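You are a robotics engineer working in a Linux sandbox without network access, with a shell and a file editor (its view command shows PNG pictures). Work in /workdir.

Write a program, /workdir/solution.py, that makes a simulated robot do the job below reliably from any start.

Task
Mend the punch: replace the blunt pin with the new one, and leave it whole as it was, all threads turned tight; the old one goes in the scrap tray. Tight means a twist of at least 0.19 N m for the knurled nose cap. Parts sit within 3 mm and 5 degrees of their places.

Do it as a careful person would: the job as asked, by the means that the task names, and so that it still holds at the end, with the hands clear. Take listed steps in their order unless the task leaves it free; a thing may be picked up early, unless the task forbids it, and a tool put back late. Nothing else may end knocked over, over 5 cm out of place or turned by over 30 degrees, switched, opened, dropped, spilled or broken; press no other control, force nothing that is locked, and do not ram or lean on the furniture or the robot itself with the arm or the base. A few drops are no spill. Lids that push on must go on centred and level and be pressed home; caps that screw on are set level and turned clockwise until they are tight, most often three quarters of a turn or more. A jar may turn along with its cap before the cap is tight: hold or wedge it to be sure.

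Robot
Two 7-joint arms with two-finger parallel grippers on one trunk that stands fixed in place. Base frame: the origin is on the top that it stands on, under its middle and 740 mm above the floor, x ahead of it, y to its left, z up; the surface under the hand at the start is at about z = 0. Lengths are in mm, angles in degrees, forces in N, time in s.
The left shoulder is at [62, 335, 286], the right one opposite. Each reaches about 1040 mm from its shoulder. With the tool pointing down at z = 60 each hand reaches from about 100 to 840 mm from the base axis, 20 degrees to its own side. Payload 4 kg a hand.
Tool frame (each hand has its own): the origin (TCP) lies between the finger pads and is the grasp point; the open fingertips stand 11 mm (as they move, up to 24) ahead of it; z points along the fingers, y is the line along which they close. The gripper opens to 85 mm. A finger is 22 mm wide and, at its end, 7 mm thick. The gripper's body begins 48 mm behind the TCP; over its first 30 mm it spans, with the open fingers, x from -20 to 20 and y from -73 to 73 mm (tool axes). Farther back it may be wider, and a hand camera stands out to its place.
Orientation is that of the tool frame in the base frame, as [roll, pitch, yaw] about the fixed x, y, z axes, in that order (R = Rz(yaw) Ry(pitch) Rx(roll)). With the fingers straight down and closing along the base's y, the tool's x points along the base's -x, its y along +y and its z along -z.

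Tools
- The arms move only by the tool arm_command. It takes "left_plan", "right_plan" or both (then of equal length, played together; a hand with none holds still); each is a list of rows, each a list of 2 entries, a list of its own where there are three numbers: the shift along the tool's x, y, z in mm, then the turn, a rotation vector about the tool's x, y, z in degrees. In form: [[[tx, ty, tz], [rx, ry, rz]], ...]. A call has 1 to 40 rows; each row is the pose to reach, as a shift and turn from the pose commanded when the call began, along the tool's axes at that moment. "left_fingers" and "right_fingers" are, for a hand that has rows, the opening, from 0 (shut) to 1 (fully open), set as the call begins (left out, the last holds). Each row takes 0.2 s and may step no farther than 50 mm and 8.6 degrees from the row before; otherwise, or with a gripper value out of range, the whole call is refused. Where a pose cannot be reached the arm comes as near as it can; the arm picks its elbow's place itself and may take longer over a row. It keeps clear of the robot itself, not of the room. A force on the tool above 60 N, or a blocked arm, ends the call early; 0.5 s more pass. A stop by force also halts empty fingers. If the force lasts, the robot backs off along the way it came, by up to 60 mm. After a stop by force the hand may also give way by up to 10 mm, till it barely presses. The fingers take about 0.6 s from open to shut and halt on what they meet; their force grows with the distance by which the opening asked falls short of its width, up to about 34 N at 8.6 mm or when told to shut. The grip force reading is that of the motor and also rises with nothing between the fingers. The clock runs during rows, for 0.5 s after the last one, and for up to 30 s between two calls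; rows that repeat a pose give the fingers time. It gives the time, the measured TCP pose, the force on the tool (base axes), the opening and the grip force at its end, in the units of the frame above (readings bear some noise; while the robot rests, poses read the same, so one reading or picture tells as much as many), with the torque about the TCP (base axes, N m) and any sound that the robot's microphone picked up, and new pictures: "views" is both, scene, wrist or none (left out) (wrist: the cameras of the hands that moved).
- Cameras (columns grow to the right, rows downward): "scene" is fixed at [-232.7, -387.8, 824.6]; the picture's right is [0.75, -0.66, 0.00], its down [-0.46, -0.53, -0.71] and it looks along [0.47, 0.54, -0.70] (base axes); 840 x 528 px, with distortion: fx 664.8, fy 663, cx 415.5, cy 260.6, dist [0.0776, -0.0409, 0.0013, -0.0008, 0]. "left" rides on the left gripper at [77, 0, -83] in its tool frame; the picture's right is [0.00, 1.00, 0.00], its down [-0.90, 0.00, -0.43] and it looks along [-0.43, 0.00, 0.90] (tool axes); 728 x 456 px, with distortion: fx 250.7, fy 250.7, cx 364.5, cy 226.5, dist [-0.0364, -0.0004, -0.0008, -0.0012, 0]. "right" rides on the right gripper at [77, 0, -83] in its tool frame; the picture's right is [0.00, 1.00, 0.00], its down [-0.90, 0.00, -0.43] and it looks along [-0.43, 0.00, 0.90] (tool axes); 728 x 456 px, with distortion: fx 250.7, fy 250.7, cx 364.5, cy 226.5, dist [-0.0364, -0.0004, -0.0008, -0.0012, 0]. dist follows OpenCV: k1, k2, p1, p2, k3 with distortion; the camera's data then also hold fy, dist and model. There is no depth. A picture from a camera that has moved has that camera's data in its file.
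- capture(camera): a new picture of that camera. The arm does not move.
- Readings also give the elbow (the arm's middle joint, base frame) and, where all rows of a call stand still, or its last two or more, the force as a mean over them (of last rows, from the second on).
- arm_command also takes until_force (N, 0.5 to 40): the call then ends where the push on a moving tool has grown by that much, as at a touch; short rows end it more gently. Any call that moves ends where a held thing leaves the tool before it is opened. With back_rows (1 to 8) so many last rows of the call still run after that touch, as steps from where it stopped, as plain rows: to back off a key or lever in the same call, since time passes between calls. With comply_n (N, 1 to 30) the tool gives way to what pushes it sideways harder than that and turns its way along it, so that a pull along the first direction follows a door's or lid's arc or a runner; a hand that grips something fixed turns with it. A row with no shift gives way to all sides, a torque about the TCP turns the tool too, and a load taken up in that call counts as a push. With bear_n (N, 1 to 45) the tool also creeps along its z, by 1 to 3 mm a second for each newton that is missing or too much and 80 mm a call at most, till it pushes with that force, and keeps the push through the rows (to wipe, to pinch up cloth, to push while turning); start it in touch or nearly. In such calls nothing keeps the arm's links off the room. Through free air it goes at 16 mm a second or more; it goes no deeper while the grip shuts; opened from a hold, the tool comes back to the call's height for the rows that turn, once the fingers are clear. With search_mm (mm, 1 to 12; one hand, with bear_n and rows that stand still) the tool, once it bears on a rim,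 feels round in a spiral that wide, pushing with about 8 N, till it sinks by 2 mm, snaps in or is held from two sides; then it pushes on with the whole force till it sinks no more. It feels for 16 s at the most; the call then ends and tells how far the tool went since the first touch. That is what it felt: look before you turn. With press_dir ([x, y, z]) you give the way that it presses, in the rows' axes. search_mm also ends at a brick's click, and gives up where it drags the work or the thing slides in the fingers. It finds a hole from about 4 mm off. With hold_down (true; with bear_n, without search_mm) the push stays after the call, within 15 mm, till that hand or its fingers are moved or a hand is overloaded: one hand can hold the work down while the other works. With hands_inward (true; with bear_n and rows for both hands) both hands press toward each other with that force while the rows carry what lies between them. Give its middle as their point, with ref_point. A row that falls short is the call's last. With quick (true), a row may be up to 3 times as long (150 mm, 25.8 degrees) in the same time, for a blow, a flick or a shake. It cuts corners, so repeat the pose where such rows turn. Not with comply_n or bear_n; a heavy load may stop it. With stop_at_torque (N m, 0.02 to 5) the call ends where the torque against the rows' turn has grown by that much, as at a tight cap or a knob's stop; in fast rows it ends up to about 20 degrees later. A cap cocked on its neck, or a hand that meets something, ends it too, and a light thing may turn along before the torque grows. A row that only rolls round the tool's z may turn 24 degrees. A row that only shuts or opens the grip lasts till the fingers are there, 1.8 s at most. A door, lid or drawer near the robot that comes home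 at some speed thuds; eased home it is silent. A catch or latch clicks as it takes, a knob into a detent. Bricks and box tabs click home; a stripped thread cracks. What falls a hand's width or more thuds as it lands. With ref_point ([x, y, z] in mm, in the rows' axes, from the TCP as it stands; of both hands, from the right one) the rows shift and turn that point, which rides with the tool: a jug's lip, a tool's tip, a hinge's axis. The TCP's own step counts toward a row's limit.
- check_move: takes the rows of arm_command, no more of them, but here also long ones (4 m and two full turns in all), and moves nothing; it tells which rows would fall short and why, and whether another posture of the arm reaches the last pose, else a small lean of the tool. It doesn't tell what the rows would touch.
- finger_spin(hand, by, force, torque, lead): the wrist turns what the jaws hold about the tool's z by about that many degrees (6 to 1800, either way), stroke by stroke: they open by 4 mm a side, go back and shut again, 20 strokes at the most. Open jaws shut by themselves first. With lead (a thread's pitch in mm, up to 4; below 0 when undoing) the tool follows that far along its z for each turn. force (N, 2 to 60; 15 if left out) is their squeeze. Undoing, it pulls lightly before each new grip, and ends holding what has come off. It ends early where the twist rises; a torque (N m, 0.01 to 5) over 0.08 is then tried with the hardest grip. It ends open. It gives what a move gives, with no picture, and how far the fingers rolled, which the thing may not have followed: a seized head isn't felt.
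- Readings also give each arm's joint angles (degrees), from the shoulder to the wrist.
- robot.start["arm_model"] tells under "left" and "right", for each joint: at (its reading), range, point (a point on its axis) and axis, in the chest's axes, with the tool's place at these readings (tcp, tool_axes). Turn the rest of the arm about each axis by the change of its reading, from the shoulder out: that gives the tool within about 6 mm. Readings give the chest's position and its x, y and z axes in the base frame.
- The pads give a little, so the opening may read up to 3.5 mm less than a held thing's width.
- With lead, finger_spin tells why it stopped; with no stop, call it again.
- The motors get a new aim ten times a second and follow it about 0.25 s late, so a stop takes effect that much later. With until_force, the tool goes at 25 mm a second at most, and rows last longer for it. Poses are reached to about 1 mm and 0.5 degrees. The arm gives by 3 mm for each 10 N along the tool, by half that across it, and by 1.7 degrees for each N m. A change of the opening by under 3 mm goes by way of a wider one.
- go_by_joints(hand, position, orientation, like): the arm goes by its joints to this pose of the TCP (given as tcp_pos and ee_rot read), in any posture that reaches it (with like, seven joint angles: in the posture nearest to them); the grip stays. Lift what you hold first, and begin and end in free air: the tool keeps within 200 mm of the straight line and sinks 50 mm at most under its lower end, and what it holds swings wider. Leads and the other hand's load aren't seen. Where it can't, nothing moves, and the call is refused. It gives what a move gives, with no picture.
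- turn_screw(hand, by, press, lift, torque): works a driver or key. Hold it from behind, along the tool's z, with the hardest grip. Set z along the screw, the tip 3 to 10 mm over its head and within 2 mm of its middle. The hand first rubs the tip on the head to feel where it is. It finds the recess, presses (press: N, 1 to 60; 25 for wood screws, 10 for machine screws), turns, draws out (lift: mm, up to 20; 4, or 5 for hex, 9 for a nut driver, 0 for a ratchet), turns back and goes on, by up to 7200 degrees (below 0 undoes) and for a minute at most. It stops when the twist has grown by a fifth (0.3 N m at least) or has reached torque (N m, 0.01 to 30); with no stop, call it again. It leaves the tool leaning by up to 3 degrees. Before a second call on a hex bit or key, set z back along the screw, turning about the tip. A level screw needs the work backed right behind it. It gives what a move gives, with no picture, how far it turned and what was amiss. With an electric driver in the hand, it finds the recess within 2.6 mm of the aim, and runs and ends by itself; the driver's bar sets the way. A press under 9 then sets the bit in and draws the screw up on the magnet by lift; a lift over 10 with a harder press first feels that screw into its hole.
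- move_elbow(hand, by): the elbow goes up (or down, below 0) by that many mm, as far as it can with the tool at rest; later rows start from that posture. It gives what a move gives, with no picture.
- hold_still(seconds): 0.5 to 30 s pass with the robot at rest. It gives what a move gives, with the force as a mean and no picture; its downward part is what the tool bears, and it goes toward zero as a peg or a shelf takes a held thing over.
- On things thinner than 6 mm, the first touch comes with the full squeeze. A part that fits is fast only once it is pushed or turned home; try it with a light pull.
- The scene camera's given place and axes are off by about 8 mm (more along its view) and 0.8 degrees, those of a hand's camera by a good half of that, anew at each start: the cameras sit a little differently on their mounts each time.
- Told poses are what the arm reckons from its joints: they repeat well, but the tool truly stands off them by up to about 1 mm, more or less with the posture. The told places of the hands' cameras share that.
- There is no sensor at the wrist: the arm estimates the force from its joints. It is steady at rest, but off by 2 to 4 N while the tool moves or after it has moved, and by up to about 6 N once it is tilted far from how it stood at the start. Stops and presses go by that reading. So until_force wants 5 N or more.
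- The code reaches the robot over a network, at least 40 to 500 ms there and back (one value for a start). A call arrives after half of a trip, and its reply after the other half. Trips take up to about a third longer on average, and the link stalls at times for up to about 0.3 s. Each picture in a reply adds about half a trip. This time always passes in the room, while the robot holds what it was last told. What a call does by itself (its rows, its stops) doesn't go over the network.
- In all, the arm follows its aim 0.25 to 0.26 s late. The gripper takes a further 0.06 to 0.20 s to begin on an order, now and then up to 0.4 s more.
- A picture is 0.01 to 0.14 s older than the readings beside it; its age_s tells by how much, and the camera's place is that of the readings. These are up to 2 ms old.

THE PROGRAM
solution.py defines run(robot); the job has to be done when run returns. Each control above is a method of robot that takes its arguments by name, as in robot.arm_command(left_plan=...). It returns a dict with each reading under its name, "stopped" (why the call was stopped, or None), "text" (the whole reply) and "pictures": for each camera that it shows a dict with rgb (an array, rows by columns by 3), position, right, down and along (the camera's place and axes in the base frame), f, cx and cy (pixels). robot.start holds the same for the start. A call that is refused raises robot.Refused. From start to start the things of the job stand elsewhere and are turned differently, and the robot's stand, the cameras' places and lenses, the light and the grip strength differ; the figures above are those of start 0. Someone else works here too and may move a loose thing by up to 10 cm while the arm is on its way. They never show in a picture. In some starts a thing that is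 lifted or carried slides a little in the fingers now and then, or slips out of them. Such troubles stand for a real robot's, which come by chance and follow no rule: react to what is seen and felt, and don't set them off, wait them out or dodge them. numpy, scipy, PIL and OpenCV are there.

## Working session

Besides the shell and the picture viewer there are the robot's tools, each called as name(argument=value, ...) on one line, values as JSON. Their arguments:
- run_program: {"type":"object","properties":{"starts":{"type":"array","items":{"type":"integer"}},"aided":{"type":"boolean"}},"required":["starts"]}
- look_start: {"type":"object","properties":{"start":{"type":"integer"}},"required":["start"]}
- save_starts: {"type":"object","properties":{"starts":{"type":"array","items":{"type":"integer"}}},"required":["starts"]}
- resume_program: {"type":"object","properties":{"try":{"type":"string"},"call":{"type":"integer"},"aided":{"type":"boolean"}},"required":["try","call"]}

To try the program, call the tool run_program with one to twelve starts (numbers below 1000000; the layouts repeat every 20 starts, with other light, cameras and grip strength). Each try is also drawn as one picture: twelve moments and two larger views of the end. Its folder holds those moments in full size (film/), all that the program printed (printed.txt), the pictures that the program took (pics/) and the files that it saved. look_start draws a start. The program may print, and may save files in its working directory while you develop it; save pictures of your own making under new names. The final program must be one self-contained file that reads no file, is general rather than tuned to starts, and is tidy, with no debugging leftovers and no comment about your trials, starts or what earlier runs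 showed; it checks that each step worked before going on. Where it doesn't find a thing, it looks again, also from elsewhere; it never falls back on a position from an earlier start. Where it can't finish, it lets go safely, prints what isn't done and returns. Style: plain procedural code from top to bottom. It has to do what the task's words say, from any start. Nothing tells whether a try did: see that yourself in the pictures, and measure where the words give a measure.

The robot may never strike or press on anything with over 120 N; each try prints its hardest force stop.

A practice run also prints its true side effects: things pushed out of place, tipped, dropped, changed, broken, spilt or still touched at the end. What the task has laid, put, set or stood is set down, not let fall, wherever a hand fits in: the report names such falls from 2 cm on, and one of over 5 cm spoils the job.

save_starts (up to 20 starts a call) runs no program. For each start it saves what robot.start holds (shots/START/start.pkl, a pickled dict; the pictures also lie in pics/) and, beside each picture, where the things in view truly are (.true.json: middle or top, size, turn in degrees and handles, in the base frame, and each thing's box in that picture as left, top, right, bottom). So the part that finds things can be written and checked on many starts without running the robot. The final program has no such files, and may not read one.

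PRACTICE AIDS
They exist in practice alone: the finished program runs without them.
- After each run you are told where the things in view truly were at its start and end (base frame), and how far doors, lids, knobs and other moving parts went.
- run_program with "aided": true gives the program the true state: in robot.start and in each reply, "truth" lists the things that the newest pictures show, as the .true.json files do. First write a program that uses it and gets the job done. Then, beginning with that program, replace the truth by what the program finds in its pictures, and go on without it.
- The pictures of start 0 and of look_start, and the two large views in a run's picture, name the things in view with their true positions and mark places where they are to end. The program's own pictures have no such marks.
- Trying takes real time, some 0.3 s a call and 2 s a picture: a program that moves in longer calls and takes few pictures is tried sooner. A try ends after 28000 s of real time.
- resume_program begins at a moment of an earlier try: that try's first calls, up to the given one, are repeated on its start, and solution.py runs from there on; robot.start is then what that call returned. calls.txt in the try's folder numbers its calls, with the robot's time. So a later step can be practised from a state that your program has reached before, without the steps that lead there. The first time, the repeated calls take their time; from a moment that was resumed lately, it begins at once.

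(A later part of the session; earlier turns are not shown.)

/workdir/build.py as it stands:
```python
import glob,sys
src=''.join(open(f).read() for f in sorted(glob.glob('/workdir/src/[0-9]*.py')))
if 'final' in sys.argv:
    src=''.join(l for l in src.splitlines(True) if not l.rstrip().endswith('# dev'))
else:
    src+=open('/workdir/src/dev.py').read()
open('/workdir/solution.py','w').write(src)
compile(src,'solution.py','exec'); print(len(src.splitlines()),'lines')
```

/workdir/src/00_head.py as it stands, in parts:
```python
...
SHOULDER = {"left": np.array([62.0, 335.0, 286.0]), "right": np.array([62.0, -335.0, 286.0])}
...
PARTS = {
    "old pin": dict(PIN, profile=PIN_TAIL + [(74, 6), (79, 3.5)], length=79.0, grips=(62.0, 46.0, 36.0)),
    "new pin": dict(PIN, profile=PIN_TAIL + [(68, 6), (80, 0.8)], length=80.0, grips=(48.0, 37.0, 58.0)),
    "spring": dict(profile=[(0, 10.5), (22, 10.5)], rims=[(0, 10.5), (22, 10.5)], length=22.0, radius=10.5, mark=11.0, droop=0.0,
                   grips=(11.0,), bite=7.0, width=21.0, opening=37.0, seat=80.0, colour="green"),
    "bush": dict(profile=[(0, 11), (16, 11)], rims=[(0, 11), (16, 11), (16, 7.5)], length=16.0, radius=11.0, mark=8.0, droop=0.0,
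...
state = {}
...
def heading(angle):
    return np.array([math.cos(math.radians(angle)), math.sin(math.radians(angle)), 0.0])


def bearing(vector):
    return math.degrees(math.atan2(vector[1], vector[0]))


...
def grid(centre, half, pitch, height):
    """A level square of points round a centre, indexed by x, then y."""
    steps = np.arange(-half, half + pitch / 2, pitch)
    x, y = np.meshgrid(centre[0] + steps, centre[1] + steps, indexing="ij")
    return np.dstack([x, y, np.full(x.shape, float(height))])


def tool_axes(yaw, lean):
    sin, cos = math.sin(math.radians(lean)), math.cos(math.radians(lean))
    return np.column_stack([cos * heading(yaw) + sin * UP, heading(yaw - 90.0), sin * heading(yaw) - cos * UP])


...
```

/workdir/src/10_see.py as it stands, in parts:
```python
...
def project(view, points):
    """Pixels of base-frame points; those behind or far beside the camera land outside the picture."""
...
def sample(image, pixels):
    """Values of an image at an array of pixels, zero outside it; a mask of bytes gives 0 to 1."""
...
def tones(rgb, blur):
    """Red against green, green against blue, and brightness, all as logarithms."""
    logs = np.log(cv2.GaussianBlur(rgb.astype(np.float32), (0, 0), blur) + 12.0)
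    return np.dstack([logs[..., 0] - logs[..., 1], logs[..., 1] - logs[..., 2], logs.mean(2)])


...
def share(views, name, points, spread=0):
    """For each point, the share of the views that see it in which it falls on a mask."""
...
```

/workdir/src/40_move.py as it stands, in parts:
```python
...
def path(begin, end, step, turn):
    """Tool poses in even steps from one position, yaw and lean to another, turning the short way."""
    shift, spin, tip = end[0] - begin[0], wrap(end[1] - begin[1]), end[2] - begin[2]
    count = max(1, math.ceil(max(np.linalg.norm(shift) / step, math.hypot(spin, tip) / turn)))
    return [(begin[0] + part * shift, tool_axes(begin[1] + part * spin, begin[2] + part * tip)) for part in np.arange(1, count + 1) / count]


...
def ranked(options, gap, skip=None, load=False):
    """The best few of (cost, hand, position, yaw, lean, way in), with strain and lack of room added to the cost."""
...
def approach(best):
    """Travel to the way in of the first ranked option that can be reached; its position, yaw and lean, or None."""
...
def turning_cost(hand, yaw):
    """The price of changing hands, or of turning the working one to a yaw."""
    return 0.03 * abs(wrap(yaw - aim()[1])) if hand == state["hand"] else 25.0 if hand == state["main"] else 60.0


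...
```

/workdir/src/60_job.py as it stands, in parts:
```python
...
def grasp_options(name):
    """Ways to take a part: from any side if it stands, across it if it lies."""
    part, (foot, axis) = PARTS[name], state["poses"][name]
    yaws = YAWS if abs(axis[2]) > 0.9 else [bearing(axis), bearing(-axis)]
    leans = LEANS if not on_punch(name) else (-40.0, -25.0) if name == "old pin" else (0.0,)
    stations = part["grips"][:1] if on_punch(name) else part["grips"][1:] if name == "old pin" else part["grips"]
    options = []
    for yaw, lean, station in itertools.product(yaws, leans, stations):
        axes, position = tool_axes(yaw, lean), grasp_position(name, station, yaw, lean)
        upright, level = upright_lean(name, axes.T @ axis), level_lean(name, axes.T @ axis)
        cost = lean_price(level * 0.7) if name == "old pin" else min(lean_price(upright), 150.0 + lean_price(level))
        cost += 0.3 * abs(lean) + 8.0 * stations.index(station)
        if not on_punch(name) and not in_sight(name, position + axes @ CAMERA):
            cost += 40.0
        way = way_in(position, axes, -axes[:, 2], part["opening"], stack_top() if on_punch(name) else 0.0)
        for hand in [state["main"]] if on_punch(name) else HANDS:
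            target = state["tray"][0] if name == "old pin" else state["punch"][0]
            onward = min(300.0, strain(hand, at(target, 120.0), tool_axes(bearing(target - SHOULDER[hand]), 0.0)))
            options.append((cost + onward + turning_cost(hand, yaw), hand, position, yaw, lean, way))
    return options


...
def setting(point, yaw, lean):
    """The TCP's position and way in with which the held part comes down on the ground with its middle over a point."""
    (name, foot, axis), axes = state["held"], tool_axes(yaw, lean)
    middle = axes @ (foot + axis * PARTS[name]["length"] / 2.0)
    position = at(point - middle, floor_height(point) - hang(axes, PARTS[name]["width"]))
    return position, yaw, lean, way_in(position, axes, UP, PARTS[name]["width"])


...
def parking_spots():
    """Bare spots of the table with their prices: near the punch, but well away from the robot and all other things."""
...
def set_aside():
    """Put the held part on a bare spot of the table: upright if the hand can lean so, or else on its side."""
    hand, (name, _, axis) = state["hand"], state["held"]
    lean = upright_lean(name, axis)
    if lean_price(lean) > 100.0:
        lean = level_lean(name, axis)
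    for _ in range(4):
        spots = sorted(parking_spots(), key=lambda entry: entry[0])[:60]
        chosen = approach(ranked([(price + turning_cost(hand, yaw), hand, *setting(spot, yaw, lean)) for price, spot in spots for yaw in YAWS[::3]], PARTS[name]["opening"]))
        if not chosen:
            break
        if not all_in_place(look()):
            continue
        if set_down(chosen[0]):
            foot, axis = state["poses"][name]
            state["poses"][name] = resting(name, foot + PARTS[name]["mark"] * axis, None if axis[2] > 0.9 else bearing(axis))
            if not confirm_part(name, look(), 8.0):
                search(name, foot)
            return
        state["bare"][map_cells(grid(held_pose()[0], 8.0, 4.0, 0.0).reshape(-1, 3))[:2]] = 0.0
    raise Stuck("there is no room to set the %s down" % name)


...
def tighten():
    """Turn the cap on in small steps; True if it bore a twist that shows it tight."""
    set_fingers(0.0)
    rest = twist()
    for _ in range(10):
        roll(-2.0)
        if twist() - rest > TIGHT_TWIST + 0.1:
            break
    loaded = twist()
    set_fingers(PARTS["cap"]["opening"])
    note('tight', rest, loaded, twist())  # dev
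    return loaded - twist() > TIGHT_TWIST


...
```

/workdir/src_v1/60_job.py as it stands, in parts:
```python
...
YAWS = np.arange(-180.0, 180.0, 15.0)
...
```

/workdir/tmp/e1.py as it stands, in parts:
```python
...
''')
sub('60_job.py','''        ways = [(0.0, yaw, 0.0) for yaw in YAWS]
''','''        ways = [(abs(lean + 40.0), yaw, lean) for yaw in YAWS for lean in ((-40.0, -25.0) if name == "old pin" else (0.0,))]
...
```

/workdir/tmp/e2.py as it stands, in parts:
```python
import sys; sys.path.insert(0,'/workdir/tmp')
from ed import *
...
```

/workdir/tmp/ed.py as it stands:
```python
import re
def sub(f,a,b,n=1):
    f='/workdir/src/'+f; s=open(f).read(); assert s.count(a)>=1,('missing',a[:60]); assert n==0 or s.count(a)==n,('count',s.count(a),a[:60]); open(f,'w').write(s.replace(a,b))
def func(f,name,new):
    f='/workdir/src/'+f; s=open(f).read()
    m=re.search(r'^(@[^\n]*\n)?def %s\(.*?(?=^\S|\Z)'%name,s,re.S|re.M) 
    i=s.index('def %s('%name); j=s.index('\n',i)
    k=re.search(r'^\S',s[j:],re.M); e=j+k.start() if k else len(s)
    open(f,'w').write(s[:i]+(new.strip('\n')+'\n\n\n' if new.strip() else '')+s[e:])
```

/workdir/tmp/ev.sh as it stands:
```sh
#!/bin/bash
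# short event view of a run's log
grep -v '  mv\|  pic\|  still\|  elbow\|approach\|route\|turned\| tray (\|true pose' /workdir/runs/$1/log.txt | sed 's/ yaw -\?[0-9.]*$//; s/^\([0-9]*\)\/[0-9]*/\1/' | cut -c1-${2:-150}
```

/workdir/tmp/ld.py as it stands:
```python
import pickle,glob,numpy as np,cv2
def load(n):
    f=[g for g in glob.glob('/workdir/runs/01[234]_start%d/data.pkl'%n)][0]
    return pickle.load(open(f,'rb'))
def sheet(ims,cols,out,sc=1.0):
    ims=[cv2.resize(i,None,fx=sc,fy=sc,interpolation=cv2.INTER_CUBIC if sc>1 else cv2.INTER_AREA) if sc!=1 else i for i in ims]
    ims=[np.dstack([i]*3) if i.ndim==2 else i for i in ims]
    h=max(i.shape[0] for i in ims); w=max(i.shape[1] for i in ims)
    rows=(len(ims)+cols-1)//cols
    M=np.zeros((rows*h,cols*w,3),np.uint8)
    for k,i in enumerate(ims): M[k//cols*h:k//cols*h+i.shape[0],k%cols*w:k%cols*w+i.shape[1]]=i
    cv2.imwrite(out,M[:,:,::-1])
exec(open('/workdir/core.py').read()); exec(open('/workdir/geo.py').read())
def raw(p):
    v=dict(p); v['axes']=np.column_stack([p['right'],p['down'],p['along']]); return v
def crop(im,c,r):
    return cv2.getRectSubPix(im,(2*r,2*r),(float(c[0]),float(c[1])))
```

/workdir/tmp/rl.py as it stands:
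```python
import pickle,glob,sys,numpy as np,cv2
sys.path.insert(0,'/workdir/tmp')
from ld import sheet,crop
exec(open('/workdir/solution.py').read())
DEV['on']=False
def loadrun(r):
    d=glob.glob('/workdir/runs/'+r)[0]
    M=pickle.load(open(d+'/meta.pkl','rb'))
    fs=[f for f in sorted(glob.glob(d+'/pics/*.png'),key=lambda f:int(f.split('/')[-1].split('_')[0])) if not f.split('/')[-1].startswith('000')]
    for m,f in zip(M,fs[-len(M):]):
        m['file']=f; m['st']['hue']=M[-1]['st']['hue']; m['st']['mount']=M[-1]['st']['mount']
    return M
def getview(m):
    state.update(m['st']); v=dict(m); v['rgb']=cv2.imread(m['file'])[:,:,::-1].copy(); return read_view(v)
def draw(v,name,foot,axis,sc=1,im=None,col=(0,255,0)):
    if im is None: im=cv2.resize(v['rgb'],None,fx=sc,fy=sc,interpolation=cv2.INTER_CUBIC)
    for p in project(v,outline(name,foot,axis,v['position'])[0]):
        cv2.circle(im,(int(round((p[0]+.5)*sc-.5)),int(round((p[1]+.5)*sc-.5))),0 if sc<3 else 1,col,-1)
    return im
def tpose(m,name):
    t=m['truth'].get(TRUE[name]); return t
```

```bash
cd /workdir && tmp/ev.sh 020_start21 | grep -v 'confirm\|on punch'; echo; tmp/ev.sh 020_start26 | grep 'DROP\|SEARCH\|STUCK\|^[0-9]* fit'; echo; tmp/ev.sh 020_start33 | grep -v 'confirm\|on punch'
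```

```text
0 ===== find the punch, the tray and the new pin
76 calibrate left 6 ([0.27 -6.6 4.7 -0.24 0.20 0.03] [153.1 -18.9 0.00] 90.2) TRUE [153.0, -20.0, 94.0] tilt 0
76 SEARCH new pin [153.1 -18.9 0.00] (0 1 2 3 4 10 11 12 13 14 15) ((188.0 -89.0 40.0) 0 -91.0)
76 ===== take the cap off
182 ===== take the bush off
200 INJECTED drop bush [313.4 -118.4 121.9]
200 DROPPED bush [313.4 -118.4 121.9]
213 SEARCH bush [313.4 -118.4 0.00] (18 19 20) ((276.0 -75.0 8.0) 0 -54.0)
213 ===== take the spring off
234 INJECTED drop spring [267.0 81.3 129.9]
234 DROPPED spring [267.0 81.3 129.9]
253 SEARCH spring [267.0 81.3 0.00] (21 22 23) ((217.0 14.0 11.0) 0 -82.0)
253 ===== scrap the old pin
311 SEARCH old pin [177.0 -260.0 0.00] (25 26) ((171.0 -260.0 13.0) 95 14.0)
311 ===== fit the new pin
340 fit new pin [-0.02 -1.07 0.51]
343 ===== fit the spring
366 INJECTED drop spring [217.3 15.3 151.7]
366 DROPPED spring [217.3 15.3 151.7]
392 SEARCH spring [217.3 15.3 0.00] (33 34 35) ((30.0 139.0 10.0) 90 156.0)
433 calibrate right 6 ([0.83 0.84 1.50 0.53 0.08 0.40] [152.9 -20.9 0.00] 90.1) TRUE [274.0, 0.0, 29.0] tilt 0
508 fit spring [-0.09 0.42 4.4]
511 ===== fit the bush
542 INJECTED drop bush [153.0 -21.2 107.7]
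542 DROPPED bush [153.0 -21.2 107.7]
557 SEARCH bush [153.0 -21.2 0.00] (53 54 55) ((153.0 -20.0 110.0) 0 -51.0)
557 ===== fit the cap
588 fit cap [1.52 0.19 0.10]

66 SEARCH new pin [204.0 79.7 0.00] (0 1 2 3 4 10 11 12 13 14 15) ((155.0 12.0 40.0) 0 -156.0)
155 DROPPED cap [323.5 80.3 92.5]
165 SEARCH cap [323.5 80.3 0.00] (16 17 18) ((473.0 316.0 19.0) 90 -126.0)
182 DROPPED bush [323.3 40.7 152.7]
197 SEARCH bush [323.3 40.7 0.00] (19 20 21) ((263.0 29.0 11.0) 90 92.0)
216 DROPPED spring [363.3 -19.7 122.8]
233 SEARCH spring [363.3 -19.7 0.00] (22 23 24) ((367.0 -1.00 10.0) 90 -77.0)
280 SEARCH old pin [231.0 -161.0 0.00] (26 27 28) ((230.0 -156.0 13.0) 95 9.0)
301 fit new pin [-0.49 0.10 0.21]
332 DROPPED spring [261.3 -28.2 209.6]
346 SEARCH spring [261.3 -28.2 0.00] (35 36 37) ((225.0 -38.0 11.0) 0 -57.0)
370 fit spring [0.40 -0.31 0.40]
388 DROPPED bush [269.4 29.1 102.8]
409 SEARCH bush [269.4 29.1 0.00] (44 45 46) ((265.0 41.0 11.0) 90 -88.0)
467 fit bush [-0.79 0.50 1.08]
489 DROPPED cap [497.6 299.0 110.4]
507 SEARCH cap [497.6 299.0 0.00] (57 58 59) ((547.0 341.0 19.0) 90 57.0)
574 fit cap [-0.84 0.25 1.49]

0 ===== find the punch, the tray and the new pin
82 calibrate right 6 ([-1.80 -1.32 -7.6 0.06 0.14 -0.34] [203.2 28.2 0.00] 89.9) TRUE [203.0, 30.0, 94.0] tilt 0
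82 SEARCH new pin [203.2 28.2 0.00] (5 6 7 8 9 10 11 12 13 14 15) ((215.0 133.0 40.0) 0 166.0)
82 ===== take the cap off
185 INJECTED drop cap [323.1 27.4 50.1]
185 DROPPED cap [323.1 27.4 50.1]
201 SEARCH cap [323.1 27.4 0.00] (17 18 19) ((322.0 -15.0 19.0) 90 -2.00)
201 ===== take the bush off
218 INJECTED drop bush [192.1 153.8 135.5]
218 DROPPED bush [192.1 153.8 135.5]
235 SEARCH bush [192.1 153.8 0.00] (20 21 22) None
251 SEARCH bush [203.2 28.2 0.00] (23 24 25) None
286 SEARCH bush [203.2 248.2 0.00] (26 27 28) None
303 SEARCH bush [203.2 -191.8 0.00] (29 30 31) None
327 SEARCH bush [423.2 28.2 0.00] (32 33 34) None
356 SEARCH bush [358.7 183.8 0.00] (35 36 37) None
377 SEARCH bush [358.7 -127.3 0.00] (38 39 40) None
392 SEARCH bush [-16.8 28.2 0.00] (41) None
392 STUCK the bush isn't in sight
395 ===== take the spring off
420 INJECTED drop spring [186.1 217.0 125.8]
420 DROPPED spring [186.1 217.0 125.8]
450 SEARCH spring [186.1 217.0 0.00] (42 43 44) ((190.0 120.0 10.0) 90 -24.0)
450 ===== scrap the old pin
466 INJECTED drop old pin [203.7 28.6 94.0]
466 DROPPED old pin [203.7 28.6 94.0]
486 SEARCH old pin [203.7 28.6 0.00] (45 46 47) ((203.0 30.0 97.0) 0 -75.0)
507 INJECTED drop old pin [230.4 -224.7 121.0]
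507 DROPPED old pin [230.4 -224.7 121.0]
530 SEARCH old pin [230.4 -224.7 0.00] (48 49 50) ((203.0 -87.0 9.0) 95 -155.0)
584 SEARCH old pin [228.0 -212.0 0.00] (54 55 56) ((231.0 -217.0 13.0) 95 1.00)
584 ===== fit the new pin
603 INJECTED drop new pin [202.5 27.7 98.5]
603 DROPPED new pin [202.5 27.7 98.5]
621 SEARCH new pin [202.5 27.7 0.00] (59 60 61) ((142.0 152.0 9.0) 95 -22.0)
647 SEARCH spring [185.5 110.0 10.0] (63 64 65) ((99.0 173.0 10.0) 90 150.0)
666 INJECTED drop new pin [160.8 186.7 88.0]
666 DROPPED new pin [160.8 186.7 88.0]
688 SEARCH new pin [160.8 186.7 0.00] (68 69 70) ((141.0 147.0 9.0) 95 -25.0)
788 calibrate left 6 ([0.70 -0.38 -8.1 -0.47 -0.03 0.22] [203.1 30.8 0.00] 90.0) TRUE [322.0, -15.0, 19.0] tilt 90
830 fit new pin [0.18 0.09 2.44]
833 ===== fit the spring
940 fit spring [-0.08 0.03 -1.36]
943 ===== fit the bush
```

```bash
cd /workdir && awk -F/ '$1>=688' runs/020_start33/log.txt | grep -v '  pic\|  still' | sed 's/ e \[.*g / g /' | cut -c1-190 | head -64
```

```text
688/17   mv r [179.5 179.6 178.0] [-21 0] g 85.1 j [85 36 13 82 -8 64 -91]  
688/17 SEARCH new pin [160.8 186.7 0.00] (68 69 70) ((141.0 147.0 9.0) 95 -25.0)
688/17 true pose new pin (0.38 [159.7 182.2 12.5] [-0.47 -0.88 -0.09])
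688/17 approach right 167.0 [137.3 140.0 25.5] 62.0 0.00
692/17   mv r [137.3 140.0 115.5] [62 0] g 85.1 j [75 35 -9 96 7 49 -25]  
694/17   mv r [137.4 139.7 115.1] [62 0] g 28.3 j [75 35 -9 96 7 49 -25] {'right_fingers': 0.32941176470588235} 
694/17 confirm new pin 0.48 [144.6 146.4 9.0] [-0.41 -0.91 -0.09] shift [1.10 0.62 0.00] TRUE [141.0, 147.0, 9.0] tilt 95 yaw -25.0
696/17   mv r [141.4 139.1 115.1] [66 0] g 28.3 j [73 35 -10 96 8 49 -21]  
701/17   mv r [141.4 139.1 25.5] [66 0] g 28.3 j [75 44 -8 100 10 37 -23] {'until_force': 7.0} 
701/17 confirm new pin 0.71 [142.2 146.6 9.0] [-0.47 -0.88 -0.09] shift [0.10 -1.02 0.00] TRUE [141.0, 147.0, 9.0] tilt 95 yaw -25.0
703/17   mv r [141.4 139.1 25.5] [66 0] g 11.6 j [75 44 -8 100 10 37 -23] {'right_fingers': 0.0} 
704/17   mv r [141.4 139.1 33.5] [66 0] g 11.6 j [74 44 -9 100 10 38 -23]  
706/17   mv r [141.4 139.1 117.3] [66 0] g 11.6 j [74 35 -9 96 7 50 -20]  
706/18 approach right 32.5 [218.7 163.8 27.5] 45.0 -5.1
708/18   mv r [141.4 139.1 119.5] [66 0] g 11.6 j [74 35 -9 96 7 50 -20]  
710/18   mv r [218.7 163.8 119.5] [45 -5] g 11.6 j [68 42 -5 81 1 62 -27]  
715/18   mv r [218.7 163.8 39.5] [45 -5] g 11.6 j [68 49 -5 85 2 51 -27] {'until_force': 7.0} 
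718/18   mv r [218.7 163.8 19.5] [45 -5] g as the tool got)
721/18   mv r [218.7 163.9 28.2] [45 -5] g 27.6 j [68 50 -5 85 2 50 -27] {'right_fingers': 0.32941176470588235} 
723/18   mv r [224.0 169.5 116.4] [45 -5] g 27.6 j [68 43 -5 80 2 62 -27]  
723/18 confirm new pin 0.51 [225.5 172.8 8.7] [-0.76 -0.64 -0.10] shift [4.7 1.85 0.00] TRUE [223.0, 168.0, 9.0] tilt 95 yaw -41.0
723/18 approach right 160.0 [219.4 167.7 25.5] 40.3 0.00
725/18   mv r [219.4 167.7 116.4] [40 0] g 27.6 j [70 40 -3 86 2 54 -34]  
726/18   mv r [219.8 167.5 116.3] [40 0] g 27.6 j [70 40 -3 86 2 54 -34] {'right_fingers': 0.32941176470588235} 
726/18 confirm new pin 0.52 [225.2 172.8 8.7] [-0.76 -0.64 -0.10] shift [-0.30 0.00 0.00] TRUE [223.0, 168.0, 9.0] tilt 95 yaw -41.0
728/18   mv r [219.1 167.7 116.3] [40 0] g 27.6 j [71 40 -3 86 2 54 -34]  
733/18   mv r [219.1 167.7 25.5] [40 0] g 27.6 j [71 48 -2 90 3 42 -34] {'until_force': 7.0} 
733/18 confirm new pin 0.64 [223.0 167.6 8.7] [-0.70 -0.71 -0.10] shift [-4.6 -2.65 0.00] TRUE [223.0, 168.0, 9.0] tilt 95 yaw -41.0
736/18   mv r [219.1 167.7 25.5] [40 0] g 11.6 j [71 48 -2 90 3 42 -34] {'right_fingers': 0.0} 
737/18   mv r [219.1 167.7 33.5] [40 0] g 11.6 j [71 47 -2 90 3 43 -34]  
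739/18   mv r [219.1 167.7 117.3] [40 0] g 11.6 j [70 40 -3 86 2 54 -34]  
739/19 approach right 32.0 [222.5 167.6 27.1] 45.0 -5.5
741/19   mv r [222.5 167.6 119.1] [45 -6] g 11.6 j [67 43 -6 79 1 63 -27]  
746/19   mv r [222.5 167.6 39.1] [45 -6] g 11.6 j [67 50 -5 83 2 53 -27] {'until_force': 7.0} 
749/19   mv r [222.5 167.6 19.1] [45 -6] g as the tool got)
752/19   mv r [222.4 167.5 27.2] [45 -6] g 28.3 j [67 51 -5 84 2 51 -27] {'right_fingers': 0.32941176470588235} 
754/19   mv r [228.5 173.5 116.5] [45 -6] g 28.3 j [67 44 -6 78 2 63 -27]  
754/19 confirm new pin 0.51 [223.8 168.1 8.7] [-0.71 -0.70 -0.10] shift [0.70 -0.30 0.00] TRUE [222.0, 168.0, 9.0] tilt 95 yaw -42.0
757/19   mv r [228.5 173.5 350.0] [45 -5] g 28.3 j [67 36 -6 49 1 100 -28]  
762/19   mv r [450.0 -335.0 450.0] [0 0] g 28.3 j [3 11 6 68 -1 101 2]  
764/19   mv r [520.0 -335.0 640.0] [0 60] g 28.3 j [4 -14 3 86 1 49 0]  
767/19   mv l [450.0 335.0 450.0] [0 0] g 85.1 j [14 11 20 68 -4 101 5]  
769/19 approach left 59.4 [158.0 -3.1 178.0] 34.7 0.00
773/19   mv l [158.0 -3.1 178.0] [35 0] g 85.1 j [59 16 -18 115 7 50 -115]  
773/19 approach left 59.4 [207.3 31.1 178.0] 34.7 0.00
775/19   mv l [207.3 31.1 178.0] [35 0] g 85.1 j [50 14 -16 118 5 49 -103]  
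775/20 approach left 59.4 [180.2 78.2 178.0] -65.3 0.00
779/20   mv l [180.2 78.2 178.0] [-66 0] g 85.1 j [33 9 -35 126 7 47 -7]  
779/20 approach left 59.4 [205.3 23.7 178.0] -65.3 0.00
781/20   mv l [205.3 23.7 178.0] [-65 0] g 85.1 j [37 17 -34 116 12 50 -12]  
781/20 approach left 59.4 [256.4 42.2 178.0] -165.3 0.00
786/20   mv l [256.4 42.2 178.0] [-165 0] g 85.1 j [11 26 -60 114 27 54 81]  
786/20 approach left 59.4 [198.3 27.0 178.0] -165.3 0.00
788/20   mv l [198.3 27.0 178.0] [-165 0] g 85.1 j [20 24 -60 117 26 53 72]  
788/20 calibrate left 6 ([0.70 -0.38 -8.1 -0.47 -0.03 0.22] [203.1 30.8 0.00] 90.0) TRUE [322.0, -15.0, 19.0] tilt 90 yaw -2.0
788/20 approach left 129.0 [216.7 161.1 27.4] -135.3 -35.0
791/20   mv l [171.9 116.7 117.6] [-135 -25] g 85.1 j [59 27 -36 129 39 57 11]  
792/20   mv l [171.9 116.7 117.6] [-135 -35] g 85.1 j [68 34 -33 124 40 66 4]  
794/20   mv l [172.0 116.3 117.9] [-135 -35] g 27.6 j [68 34 -33 125 40 66 4] {'left_fingers': 0.32941176470588235} 
794/20 confirm new pin 0.75 [222.9 169.9 8.7] [-0.71 -0.70 -0.10] shift [-0.90 1.80 0.00] TRUE [222.0, 168.0, 9.0] tilt 95 yaw -42.0
795/20   mv l [170.7 118.2 118.2] [-135 -35] g 27.6 j [68 33 -33 125 40 66 4]  
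802/20   mv l [215.8 162.9 27.4] [-135 -35] g 27.6 j [67 46 -22 135 61 49 -11] {'until_force': 7.0} 
802/20 confirm new pin 0.83 [220.4 167.4 8.7] [-0.71 -0.70 -0.10] shift [-2.50 -2.50 0.00] TRUE [222.0, 168.0, 9.0] tilt 95 yaw -42.0
804/20   mv l [215.8 162.9 27.4] [-135 -35] g 11.6 j [67 46 -22 135 60 49 -11] {'left_fingers': 0.0} 
```

```bash
cd /workdir && python - <<'EOF'
import sys; sys.path.insert(0,'/workdir/tmp')
from ed import *
sub('60_job.py','''        spots = sorted(parking_spots(), key=lambda entry: entry[0])[:60]
        chosen = approach(ranked([(price + turning_cost(hand, yaw), hand, *setting(spot, yaw, lean)) for price, spot in spots for yaw in YAWS[::3]], PARTS[name]["opening"]))
''','''        options = []
        for (price, spot), yaw in itertools.product(sorted(parking_spots(), key=lambda entry: entry[0])[:60], YAWS[::3]):
            inward = -(tool_axes(yaw, lean) @ axis) @ heading(bearing(spot - SHOULDER[hand]))
            options.append((price + 40.0 * inward + turning_cost(hand, yaw), hand, *setting(spot, yaw, lean)))
        chosen = approach(ranked(options, PARTS[name]["opening"]))
''')
sub('60_job.py','''upright if the hand can lean so, or else on its side."""''','''upright if the hand can lean so, or else on its side with its top away from the arm."""''')
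sub('60_job.py','''    for _ in range(10):
        if done(name):''','''    for _ in range(10):
        if name not in state["poses"]: return  # dev
        if done(name):''')
EOF
python build.py
```

```text
1478 lines
```

run_program(starts=[31,32,39,34,35,36,37,38], aided=true)

```text
start 31: the program ran to its end; ended at 1012 s after 733 calls; force stops 0; side effects: mp cap on the floor; marking punch leaflet is still touched; mp pin worn was dropped, not set down; picture: runs/021_start31/film.png
truly, at the start (base frame, mm): new pin middle [482.0, -3.0, 40.0], turned -97.0 degrees; knurled nose cap middle [470.0, -97.0, 94.0], turned 0.0 degrees; blunt pin middle [470.0, -97.0, 97.0], turned 0.0 degrees; scrap tray top [710.0, -72.0, 4.0], turned 0.0 degrees; marking punch leaflet middle [452.0, 187.0, 133.0], turned -8.0 degrees
truly, at the end (base frame, mm): new pin middle [482.0, -3.0, 40.0], turned -97.0 degrees; green die spring middle [612.0, -219.0, 10.0], turned 90.0 degrees; bronze guide bush middle [469.0, -98.0, 83.0], turned 20.0 degrees; blunt pin middle [557.0, -49.0, 9.0], turned -33.0 degrees; scrap tray top [717.0, -71.0, 4.0], turned -3.0 degrees; marking punch leaflet middle [453.0, 191.0, 133.0], turned -7.0 degrees
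The punch is mended and the old pin is in the scrap tray.

start 32: the program ran to its end; ended at 1072 s after 745 calls; force stops 0; side effects: none; picture: runs/021_start32/film.png
truly, at the start (base frame, mm): new pin middle [82.0, -20.0, 40.0], turned 161.0 degrees; knurled nose cap middle [203.0, 30.0, 94.0], turned -90.0 degrees; blunt pin middle [203.0, 30.0, 97.0], turned -90.0 degrees; scrap tray top [228.0, -210.0, 4.0], turned -90.0 degrees; marking punch leaflet middle [534.0, -21.0, 133.0], turned -92.0 degrees; scrap tray middle [228.0, -210.0, 14.0], turned -90.0 degrees
truly, at the end (base frame, mm): new pin middle [82.0, -22.0, 40.0], turned 162.0 degrees; green die spring middle [203.0, 29.0, 86.0], turned -93.0 degrees; bronze guide bush middle [203.0, 30.0, 105.0], turned 118.0 degrees; knurled nose cap middle [440.0, 100.0, 18.0], turned -29.0 degrees; blunt pin middle [226.0, -203.0, 13.0], turned 17.0 degrees; scrap tray top [228.0, -209.0, 4.0], turned -90.0 degrees; marking punch leaflet middle [552.0, -22.0, 133.0], turned -94.0 degrees; scrap tray middle [228.0, -209.0, 14.0], turned -90.0 degrees
The punch is mended and the old pin is in the scrap tray.

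start 39: the program ran to its end; ended at 750 s after 442 calls; force stops 0; side effects: mp pin worn was dropped, not set down; picture: runs/021_start39/film.png
truly, at the start (base frame, mm): new pin middle [222.0, 235.0, 9.0], turned -129.0 degrees; knurled nose cap middle [203.0, -70.0, 94.0], turned -90.0 degrees; blunt pin middle [203.0, -70.0, 97.0], turned -90.0 degrees; scrap tray top [228.0, -310.0, 4.0], turned -90.0 degrees; marking punch leaflet middle [551.0, -209.0, 133.0], turned -81.0 degrees; scrap tray middle [228.0, -310.0, 14.0], turned -90.0 degrees
truly, at the end (base frame, mm): new pin middle [203.0, -70.0, 97.0], turned 114.0 degrees; green die spring middle [203.0, -69.0, 91.0], turned -80.0 degrees; bronze guide bush middle [203.0, -70.0, 110.0], turned -43.0 degrees; knurled nose cap middle [203.0, -70.0, 100.0], turned 165.0 degrees; blunt pin middle [283.0, -242.0, 9.0], turned 98.0 degrees; scrap tray top [227.0, -317.0, 4.0], turned -92.0 degrees; scrap tray middle [227.0, -317.0, 14.0], turned -92.0 degrees; marking punch leaflet middle [551.0, -209.0, 133.0], turned -81.0 degrees
The punch is mended and the old pin is in the scrap tray.

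start 34: the program ran to its end; ended at 549 s after 359 calls; force stops 0; side effects: none; picture: runs/021_start34/film.png
truly, at the start (base frame, mm): new pin middle [115.0, 26.0, 40.0], turned -36.0 degrees; knurled nose cap middle [203.0, 30.0, 94.0], turned -90.0 degrees; blunt pin middle [203.0, 30.0, 97.0], turned -90.0 degrees; scrap tray top [228.0, -210.0, 4.0], turned -90.0 degrees; marking punch leaflet middle [576.0, 49.0, 133.0], turned -79.0 degrees; scrap tray middle [228.0, -210.0, 14.0], turned -90.0 degrees
truly, at the end (base frame, mm): new pin middle [66.0, 33.0, 9.0], turned -173.0 degrees; bronze guide bush middle [201.0, 30.0, 105.0], turned -105.0 degrees; knurled nose cap middle [203.0, 30.0, 100.0], turned -111.0 degrees; blunt pin middle [225.0, -206.0, 13.0], turned 175.0 degrees; scrap tray top [228.0, -208.0, 4.0], turned -90.0 degrees; scrap tray middle [228.0, -208.0, 14.0], turned -90.0 degrees; marking punch leaflet middle [576.0, 49.0, 133.0], turned -79.0 degrees
The punch is mended and the old pin is in the scrap tray.

start 35: the program ran to its end; ended at 646 s after 458 calls; force stops 0; side effects: none; picture: runs/021_start35/film.png
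truly, at the start (base frame, mm): new pin middle [208.0, 136.0, 40.0], turned -63.0 degrees; knurled nose cap middle [253.0, -20.0, 94.0], turned -90.0 degrees; blunt pin middle [253.0, -20.0, 97.0], turned -90.0 degrees; scrap tray top [278.0, -260.0, 4.0], turned -90.0 degrees; marking punch leaflet middle [581.0, 3.0, 133.0], turned -93.0 degrees; scrap tray middle [278.0, -260.0, 14.0], turned -90.0 degrees
truly, at the end (base frame, mm): new pin middle [253.0, -20.0, 97.0], turned -63.0 degrees; knurled nose cap middle [253.0, -20.0, 100.0], turned 75.0 degrees; blunt pin middle [275.0, -253.0, 13.0], turned 176.0 degrees; scrap tray top [278.0, -260.0, 4.0], turned -90.0 degrees; scrap tray middle [278.0, -260.0, 14.0], turned -90.0 degrees; marking punch leaflet middle [581.0, 3.0, 133.0], turned -93.0 degrees
The punch is mended and the old pin is in the scrap tray.

start 36: the program ran to its end; ended at 834 s after 558 calls; force stops 0; side effects: none; picture: runs/021_start36/film.png
truly, at the start (base frame, mm): new pin middle [269.0, 168.0, 40.0], turned -120.0 degrees; knurled nose cap middle [203.0, 80.0, 94.0], turned -90.0 degrees; blunt pin middle [203.0, 80.0, 97.0], turned -90.0 degrees; scrap tray top [228.0, -160.0, 4.0], turned -90.0 degrees; marking punch leaflet middle [467.0, -39.0, 133.0], turned -99.0 degrees; scrap tray middle [228.0, -160.0, 14.0], turned -90.0 degrees
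truly, at the end (base frame, mm): new pin middle [203.0, 80.0, 97.0], turned -113.0 degrees; green die spring middle [204.0, 218.0, 10.0], turned 179.0 degrees; bronze guide bush middle [203.0, 80.0, 88.0], turned -82.0 degrees; knurled nose cap middle [203.0, 80.0, 100.0], turned 107.0 degrees; blunt pin middle [228.0, -161.0, 13.0], turned -169.0 degrees; scrap tray top [228.0, -160.0, 4.0], turned -90.0 degrees; marking punch leaflet middle [467.0, -39.0, 133.0], turned -99.0 degrees; scrap tray middle [228.0, -160.0, 14.0], turned -90.0 degrees
The punch is mended and the old pin is in the scrap tray.

start 37: the program ran to its end; ended at 76 s after 49 calls; force stops 0; side effects: none; picture: runs/021_start37/film.png
truly, at the start (base frame, mm): new pin middle [237.0, -1.0, 40.0], turned -128.0 degrees; knurled nose cap middle [253.0, -70.0, 94.0], turned -90.0 degrees; blunt pin middle [253.0, -70.0, 97.0], turned -90.0 degrees; scrap tray top [278.0, -310.0, 4.0], turned -90.0 degrees; marking punch leaflet middle [568.0, -26.0, 133.0], turned -75.0 degrees; scrap tray middle [278.0, -310.0, 14.0], turned -90.0 degrees
truly, at the end (base frame, mm): new pin middle [237.0, -1.0, 40.0], turned -128.0 degrees; knurled nose cap middle [253.0, -70.0, 94.0], turned -90.0 degrees; blunt pin middle [253.0, -70.0, 97.0], turned -90.0 degrees; scrap tray top [278.0, -310.0, 4.0], turned -90.0 degrees; scrap tray middle [278.0, -310.0, 14.0], turned -90.0 degrees; marking punch leaflet middle [568.0, -26.0, 133.0], turned -75.0 degrees
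The punch is mended and the old pin is in the scrap tray.

start 38: the program ran to its end; ended at 965 s after 572 calls; force stops 0; side effects: none; picture: runs/021_start38/film.png
truly, at the start (base frame, mm): new pin middle [244.0, 145.0, 40.0], turned 154.0 degrees; knurled nose cap middle [203.0, 30.0, 94.0], turned -90.0 degrees; blunt pin middle [203.0, 30.0, 97.0], turned -90.0 degrees; scrap tray top [228.0, -210.0, 4.0], turned -90.0 degrees; marking punch leaflet middle [490.0, 60.0, 133.0], turned -101.0 degrees; scrap tray middle [228.0, -210.0, 14.0], turned -90.0 degrees
truly, at the end (base frame, mm): new pin middle [345.0, 150.0, 9.0], turned 65.0 degrees; bronze guide bush middle [201.0, 31.0, 105.0], turned 173.0 degrees; knurled nose cap middle [203.0, 30.0, 100.0], turned 104.0 degrees; blunt pin middle [228.0, -204.0, 13.0], turned 179.0 degrees; scrap tray top [228.0, -210.0, 4.0], turned -90.0 degrees; marking punch leaflet middle [490.0, 60.0, 133.0], turned -101.0 degrees; scrap tray middle [228.0, -210.0, 14.0], turned -90.0 degrees
The punch is mended and the old pin is in the scrap tray.
```

```bash
cd /workdir; for s in 31 32 39 34 35 36 37 38; do echo "--- $s"; tmp/ev.sh 021_start$s | grep 'SEARCH\|STUCK\|^[0-9]* fit\|calibrate' | sed 's/SEARCH \(.*\) \[.*\] ([0-9 ]*)/S \1/; s/calibrate \([a-z]*\).*/cal \1/' | tr '\n' ';'; echo; done
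```

```text
--- 31
72 cal right;72 S new pin ((482.0 -3.0 40.0) 0 -97.0);200 S bush ((470.0 -97.0 110.0) 0 2.00);235 S bush ((329.0 -97.0 8.0) 0 25.0);298 S old pin ((545.0 -35.0 9.0) 95 -29.0);337 S old pin ((557.0 -49.0 9.0) 95 -33.0);337 STUCK the old pin can't be reached;374 S old pin ((557.0 -49.0 9.0) 95 -33.0);393 S old pin ((557.0 -49.0 9.0) 95 -33.0);427 S old pin ((557.0 -49.0 9.0) 95 -33.0);446 S old pin ((557.0 -49.0 9.0) 95 -33.0);480 S old pin ((557.0 -49.0 9.0) 95 -33.0);499 S old pin ((557.0 -49.0 9.0) 95 -33.0);533 S old pin ((557.0 -49.0 9.0) 95 -33.0);552 S old pin ((557.0 -49.0 9.0) 95 -33.0);585 S old pin ((557.0 -49.0 9.0) 95 -33.0);604 S old pin ((557.0 -49.0 9.0) 95 -33.0);604 STUCK the new pin doesn't get where it belongs;638 S spring ((563.0 -206.0 11.0) 180 140.0);676 S spring ((587.0 -194.0 10.0) 90 118.0);886 STUCK the spring doesn't get where it belongs;909 fit bush [0.00 0.00 -6.0];926 S bush ((469.0 -98.0 83.0) 0 20.0);964 S cap ((140.0 -592.0 -721.0) 90 -172.0);998 cal left;1007 STUCK the cap can't be reached;
--- 32
79 cal right;79 S new pin ((82.0 -20.0 40.0) 0 161.0);179 S cap ((387.0 19.0 19.0) 90 95.0);227 S bush ((199.0 139.0 8.0) 0 -91.0);283 S spring ((323.0 109.0 11.0) 0 -88.0);334 S old pin ((242.0 -56.0 9.0) 95 -99.0);386 S old pin ((226.0 -203.0 13.0) 95 17.0);430 S new pin ((82.0 -20.0 40.0) 0 161.0);468 S new pin ((81.0 -20.0 40.0) 0 161.0);514 S new pin ((82.0 -20.0 40.0) 0 161.0);560 S new pin ((82.0 -20.0 40.0) 0 161.0);599 S new pin ((82.0 -20.0 40.0) 0 162.0);640 S new pin ((82.0 -21.0 40.0) 0 162.0);679 S new pin ((82.0 -21.0 40.0) 0 162.0);717 S new pin ((82.0 -22.0 40.0) 0 162.0);757 S new pin ((82.0 -21.0 40.0) 0 162.0);796 S new pin ((82.0 -22.0 40.0) 0 162.0);796 STUCK the new pin doesn't get where it belongs;839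 S spring ((327.0 107.0 11.0) 0 -94.0);860 fit spring [0.00 0.00 -6.0];912 S bush ((234.0 461.0 8.0) 180 73.0);945 fit bush [0.33 0.53 -5.3];974 S bush ((203.0 30.0 105.0) 180 118.0);1025 S cap ((407.0 -53.0 19.0) 90 -99.0);1067 S cap ((440.0 100.0 18.0) 90 -29.0);1067 STUCK the cap can't be reached;
--- 39
78 cal left;78 S new pin ((222.0 235.0 9.0) 95 -129.0);188 S cap ((348.0 -94.0 19.0) 90 -160.0);223 S bush ((273.0 -23.0 11.0) 90 -62.0);298 S old pin ((283.0 -242.0 9.0) 95 98.0);298 STUCK the old pin can't be reached;347 S new pin ((301.0 58.0 9.0) 95 -120.0);404 S new pin ((232.0 67.0 9.0) 95 91.0);441 fit new pin [-0.28 -0.14 -1.04];481 S spring ((335.0 41.0 10.0) 90 -80.0);522 fit spring [-0.13 0.29 3.8];581 S bush ((269.0 -32.0 11.0) 90 -51.0);615 fit bush [-0.35 0.20 1.14];655 cal right;711 S cap ((311.0 66.0 19.0) 90 -154.0);744 fit cap [-0.22 1.68 3.9];
--- 34
76 cal right;76 S new pin ((115.0 26.0 40.0) 0 -36.0);201 S bush ((203.0 30.0 110.0) 0 -90.0);270 S spring ((202.0 30.0 91.0) 0 -89.0);317 S spring ((336.0 142.0 11.0) 0 -100.0);367 S old pin ((225.0 -206.0 13.0) 95 175.0);405 S new pin ((80.0 39.0 9.0) 95 -114.0);448 S new pin ((66.0 33.0 9.0) 95 -173.0);455 STUCK the new pin can't be reached;481 fit spring [0.00 0.00 -6.0];506 fit bush [0.00 0.00 -6.0];547 S cap ((203.0 30.0 100.0) 0 -111.0);
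--- 35
67 cal right;67 S new pin ((208.0 136.0 40.0) 0 -63.0);171 S cap ((256.0 -21.0 111.0) 14 61.0);229 S bush ((277.0 2.00 44.0) 0 -92.0);267 S spring ((253.0 -19.0 91.0) 0 -94.0);341 S old pin ((275.0 -253.0 13.0) 95 176.0);364 fit new pin [-0.68 -0.62 0.20];412 S spring ((429.0 141.0 11.0) 0 -94.0);451 S spring ((416.0 157.0 10.0) 90 -141.0);512 cal left;550 fit spring [0.77 0.12 0.44];552 STUCK the bush can't be reached;584 S cap ((374.0 -17.0 29.0) 0 74.0);619 S cap ((373.0 -16.0 29.0) 0 78.0);642 fit cap [-0.34 -0.69 4.4];
--- 36
71 cal left;71 S new pin ((269.0 168.0 40.0) 0 -120.0);203 S bush ((339.0 221.0 8.0) 0 -85.0);240 S spring ((261.0 138.0 11.0) 0 -72.0);276 S old pin ((323.0 -32.0 9.0) 95 48.0);313 S old pin ((257.0 -8.0 9.0) 95 -173.0);358 S old pin ((228.0 -161.0 13.0) 95 -169.0);389 S new pin ((269.0 167.0 40.0) 0 -111.0);424 S new pin ((203.0 80.0 97.0) 0 -113.0);462 S spring ((267.0 113.0 10.0) 90 96.0);531 cal right;678 S spring ((204.0 217.0 10.0) 90 -180.0);761 STUCK the spring doesn't get where it belongs;789 fit bush [0.00 0.00 -6.0];804 S bush ((203.0 80.0 88.0) 0 -82.0);830 fit cap [-0.32 -0.35 2.80];
--- 37
70 STUCK the punch or the scrap tray isn't in sight;
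--- 38
87 cal right;87 S new pin ((244.0 145.0 40.0) 0 154.0);190 S cap ((286.0 58.0 19.0) 90 77.0);237 S bush ((193.0 185.0 8.0) 180 105.0);274 S spring ((216.0 -89.0 10.0) 90 -9.0);319 S old pin ((203.0 30.0 97.0) 0 -91.0);383 S old pin ((228.0 -204.0 13.0) 95 179.0);433 S new pin ((260.0 106.0 9.0) 95 -14.0);513 S new pin ((355.0 145.0 9.0) 95 62.0);753 STUCK the new pin doesn't get where it belongs;791 fit spring [0.00 0.00 -6.0];847 S bush ((216.0 213.0 8.0) 0 173.0);872 fit bush [-0.13 0.22 -4.5];920 S cap ((184.0 155.0 19.0) 90 179.0);960 fit cap [-1.25 -0.08 4.1];
```

```bash
cd /workdir && grep 'tray (' runs/021_start37/log.txt | cut -c1-100; cat > tmp/t2.py <<'EOF'
exec(open('/workdir/tmp/rl.py').read())
M=loadrun('021_start37'); V=[getview(m) for m in M[:10]]
print(M[-1]['st']['hue'])
def layer(name,h,spread=0): return share(V,name,grid((253,-70),20,4,h),spread)
print('blue',layer('blue',30).mean(),'black',layer('black',100).max(),'red',layer('red',129,7).max())
out=[]
for i in (2,7):
    v=V[i]; im=v['rgb'].copy(); im2=(im*0.5).astype(np.uint8)
    for n,c in (('table',(90,90,90)),('blue',(0,0,255)),('black',(255,0,255)),('yellow',(255,255,0)),('red',(255,0,0))): im2[v[n]>0]=c
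    out.append(np.hstack([im,im2]))
    t=tones(v['rgb'],1.2); print(i,[np.round(sample(t,project(v,np.array([p],float)))[0],2) for p in ([253,-70,129],[253,-70,100],[275,-70,41],[350,-70,0])])
cv2.imwrite('tmp/a.png',np.vstack(out)[:,:,::-1])
EOF
python tmp/t2.py
```

```text
45/2 tray (0.40 [279.0 -305.0 0.00] 90.0)
70/4 tray (0.40 [276.0 -311.0 0.00] 90.0)
{'left': array([0.06769967, 0.16352063], dtype=float32), 'right': array([0.07637034, 0.18595445], dtype=float32)}
blue 0.58598137 black 1.0 red 1.0
2 [array([ 0.67, -0.06,  3.95], dtype=float32), array([0.2 , 0.09, 3.04], dtype=float32), array([-0.31, -0.7 ,  4.3 ], dtype=float32), array([0.07, 0.16, 5.22], dtype=float32)]
7 [array([0.29, 0.13, 3.78], dtype=float32), array([0.15, 0.1 , 3.38], dtype=float32), array([-0.53, -0.8 ,  4.46], dtype=float32), array([0.07, 0.18, 5.41], dtype=float32)]
```

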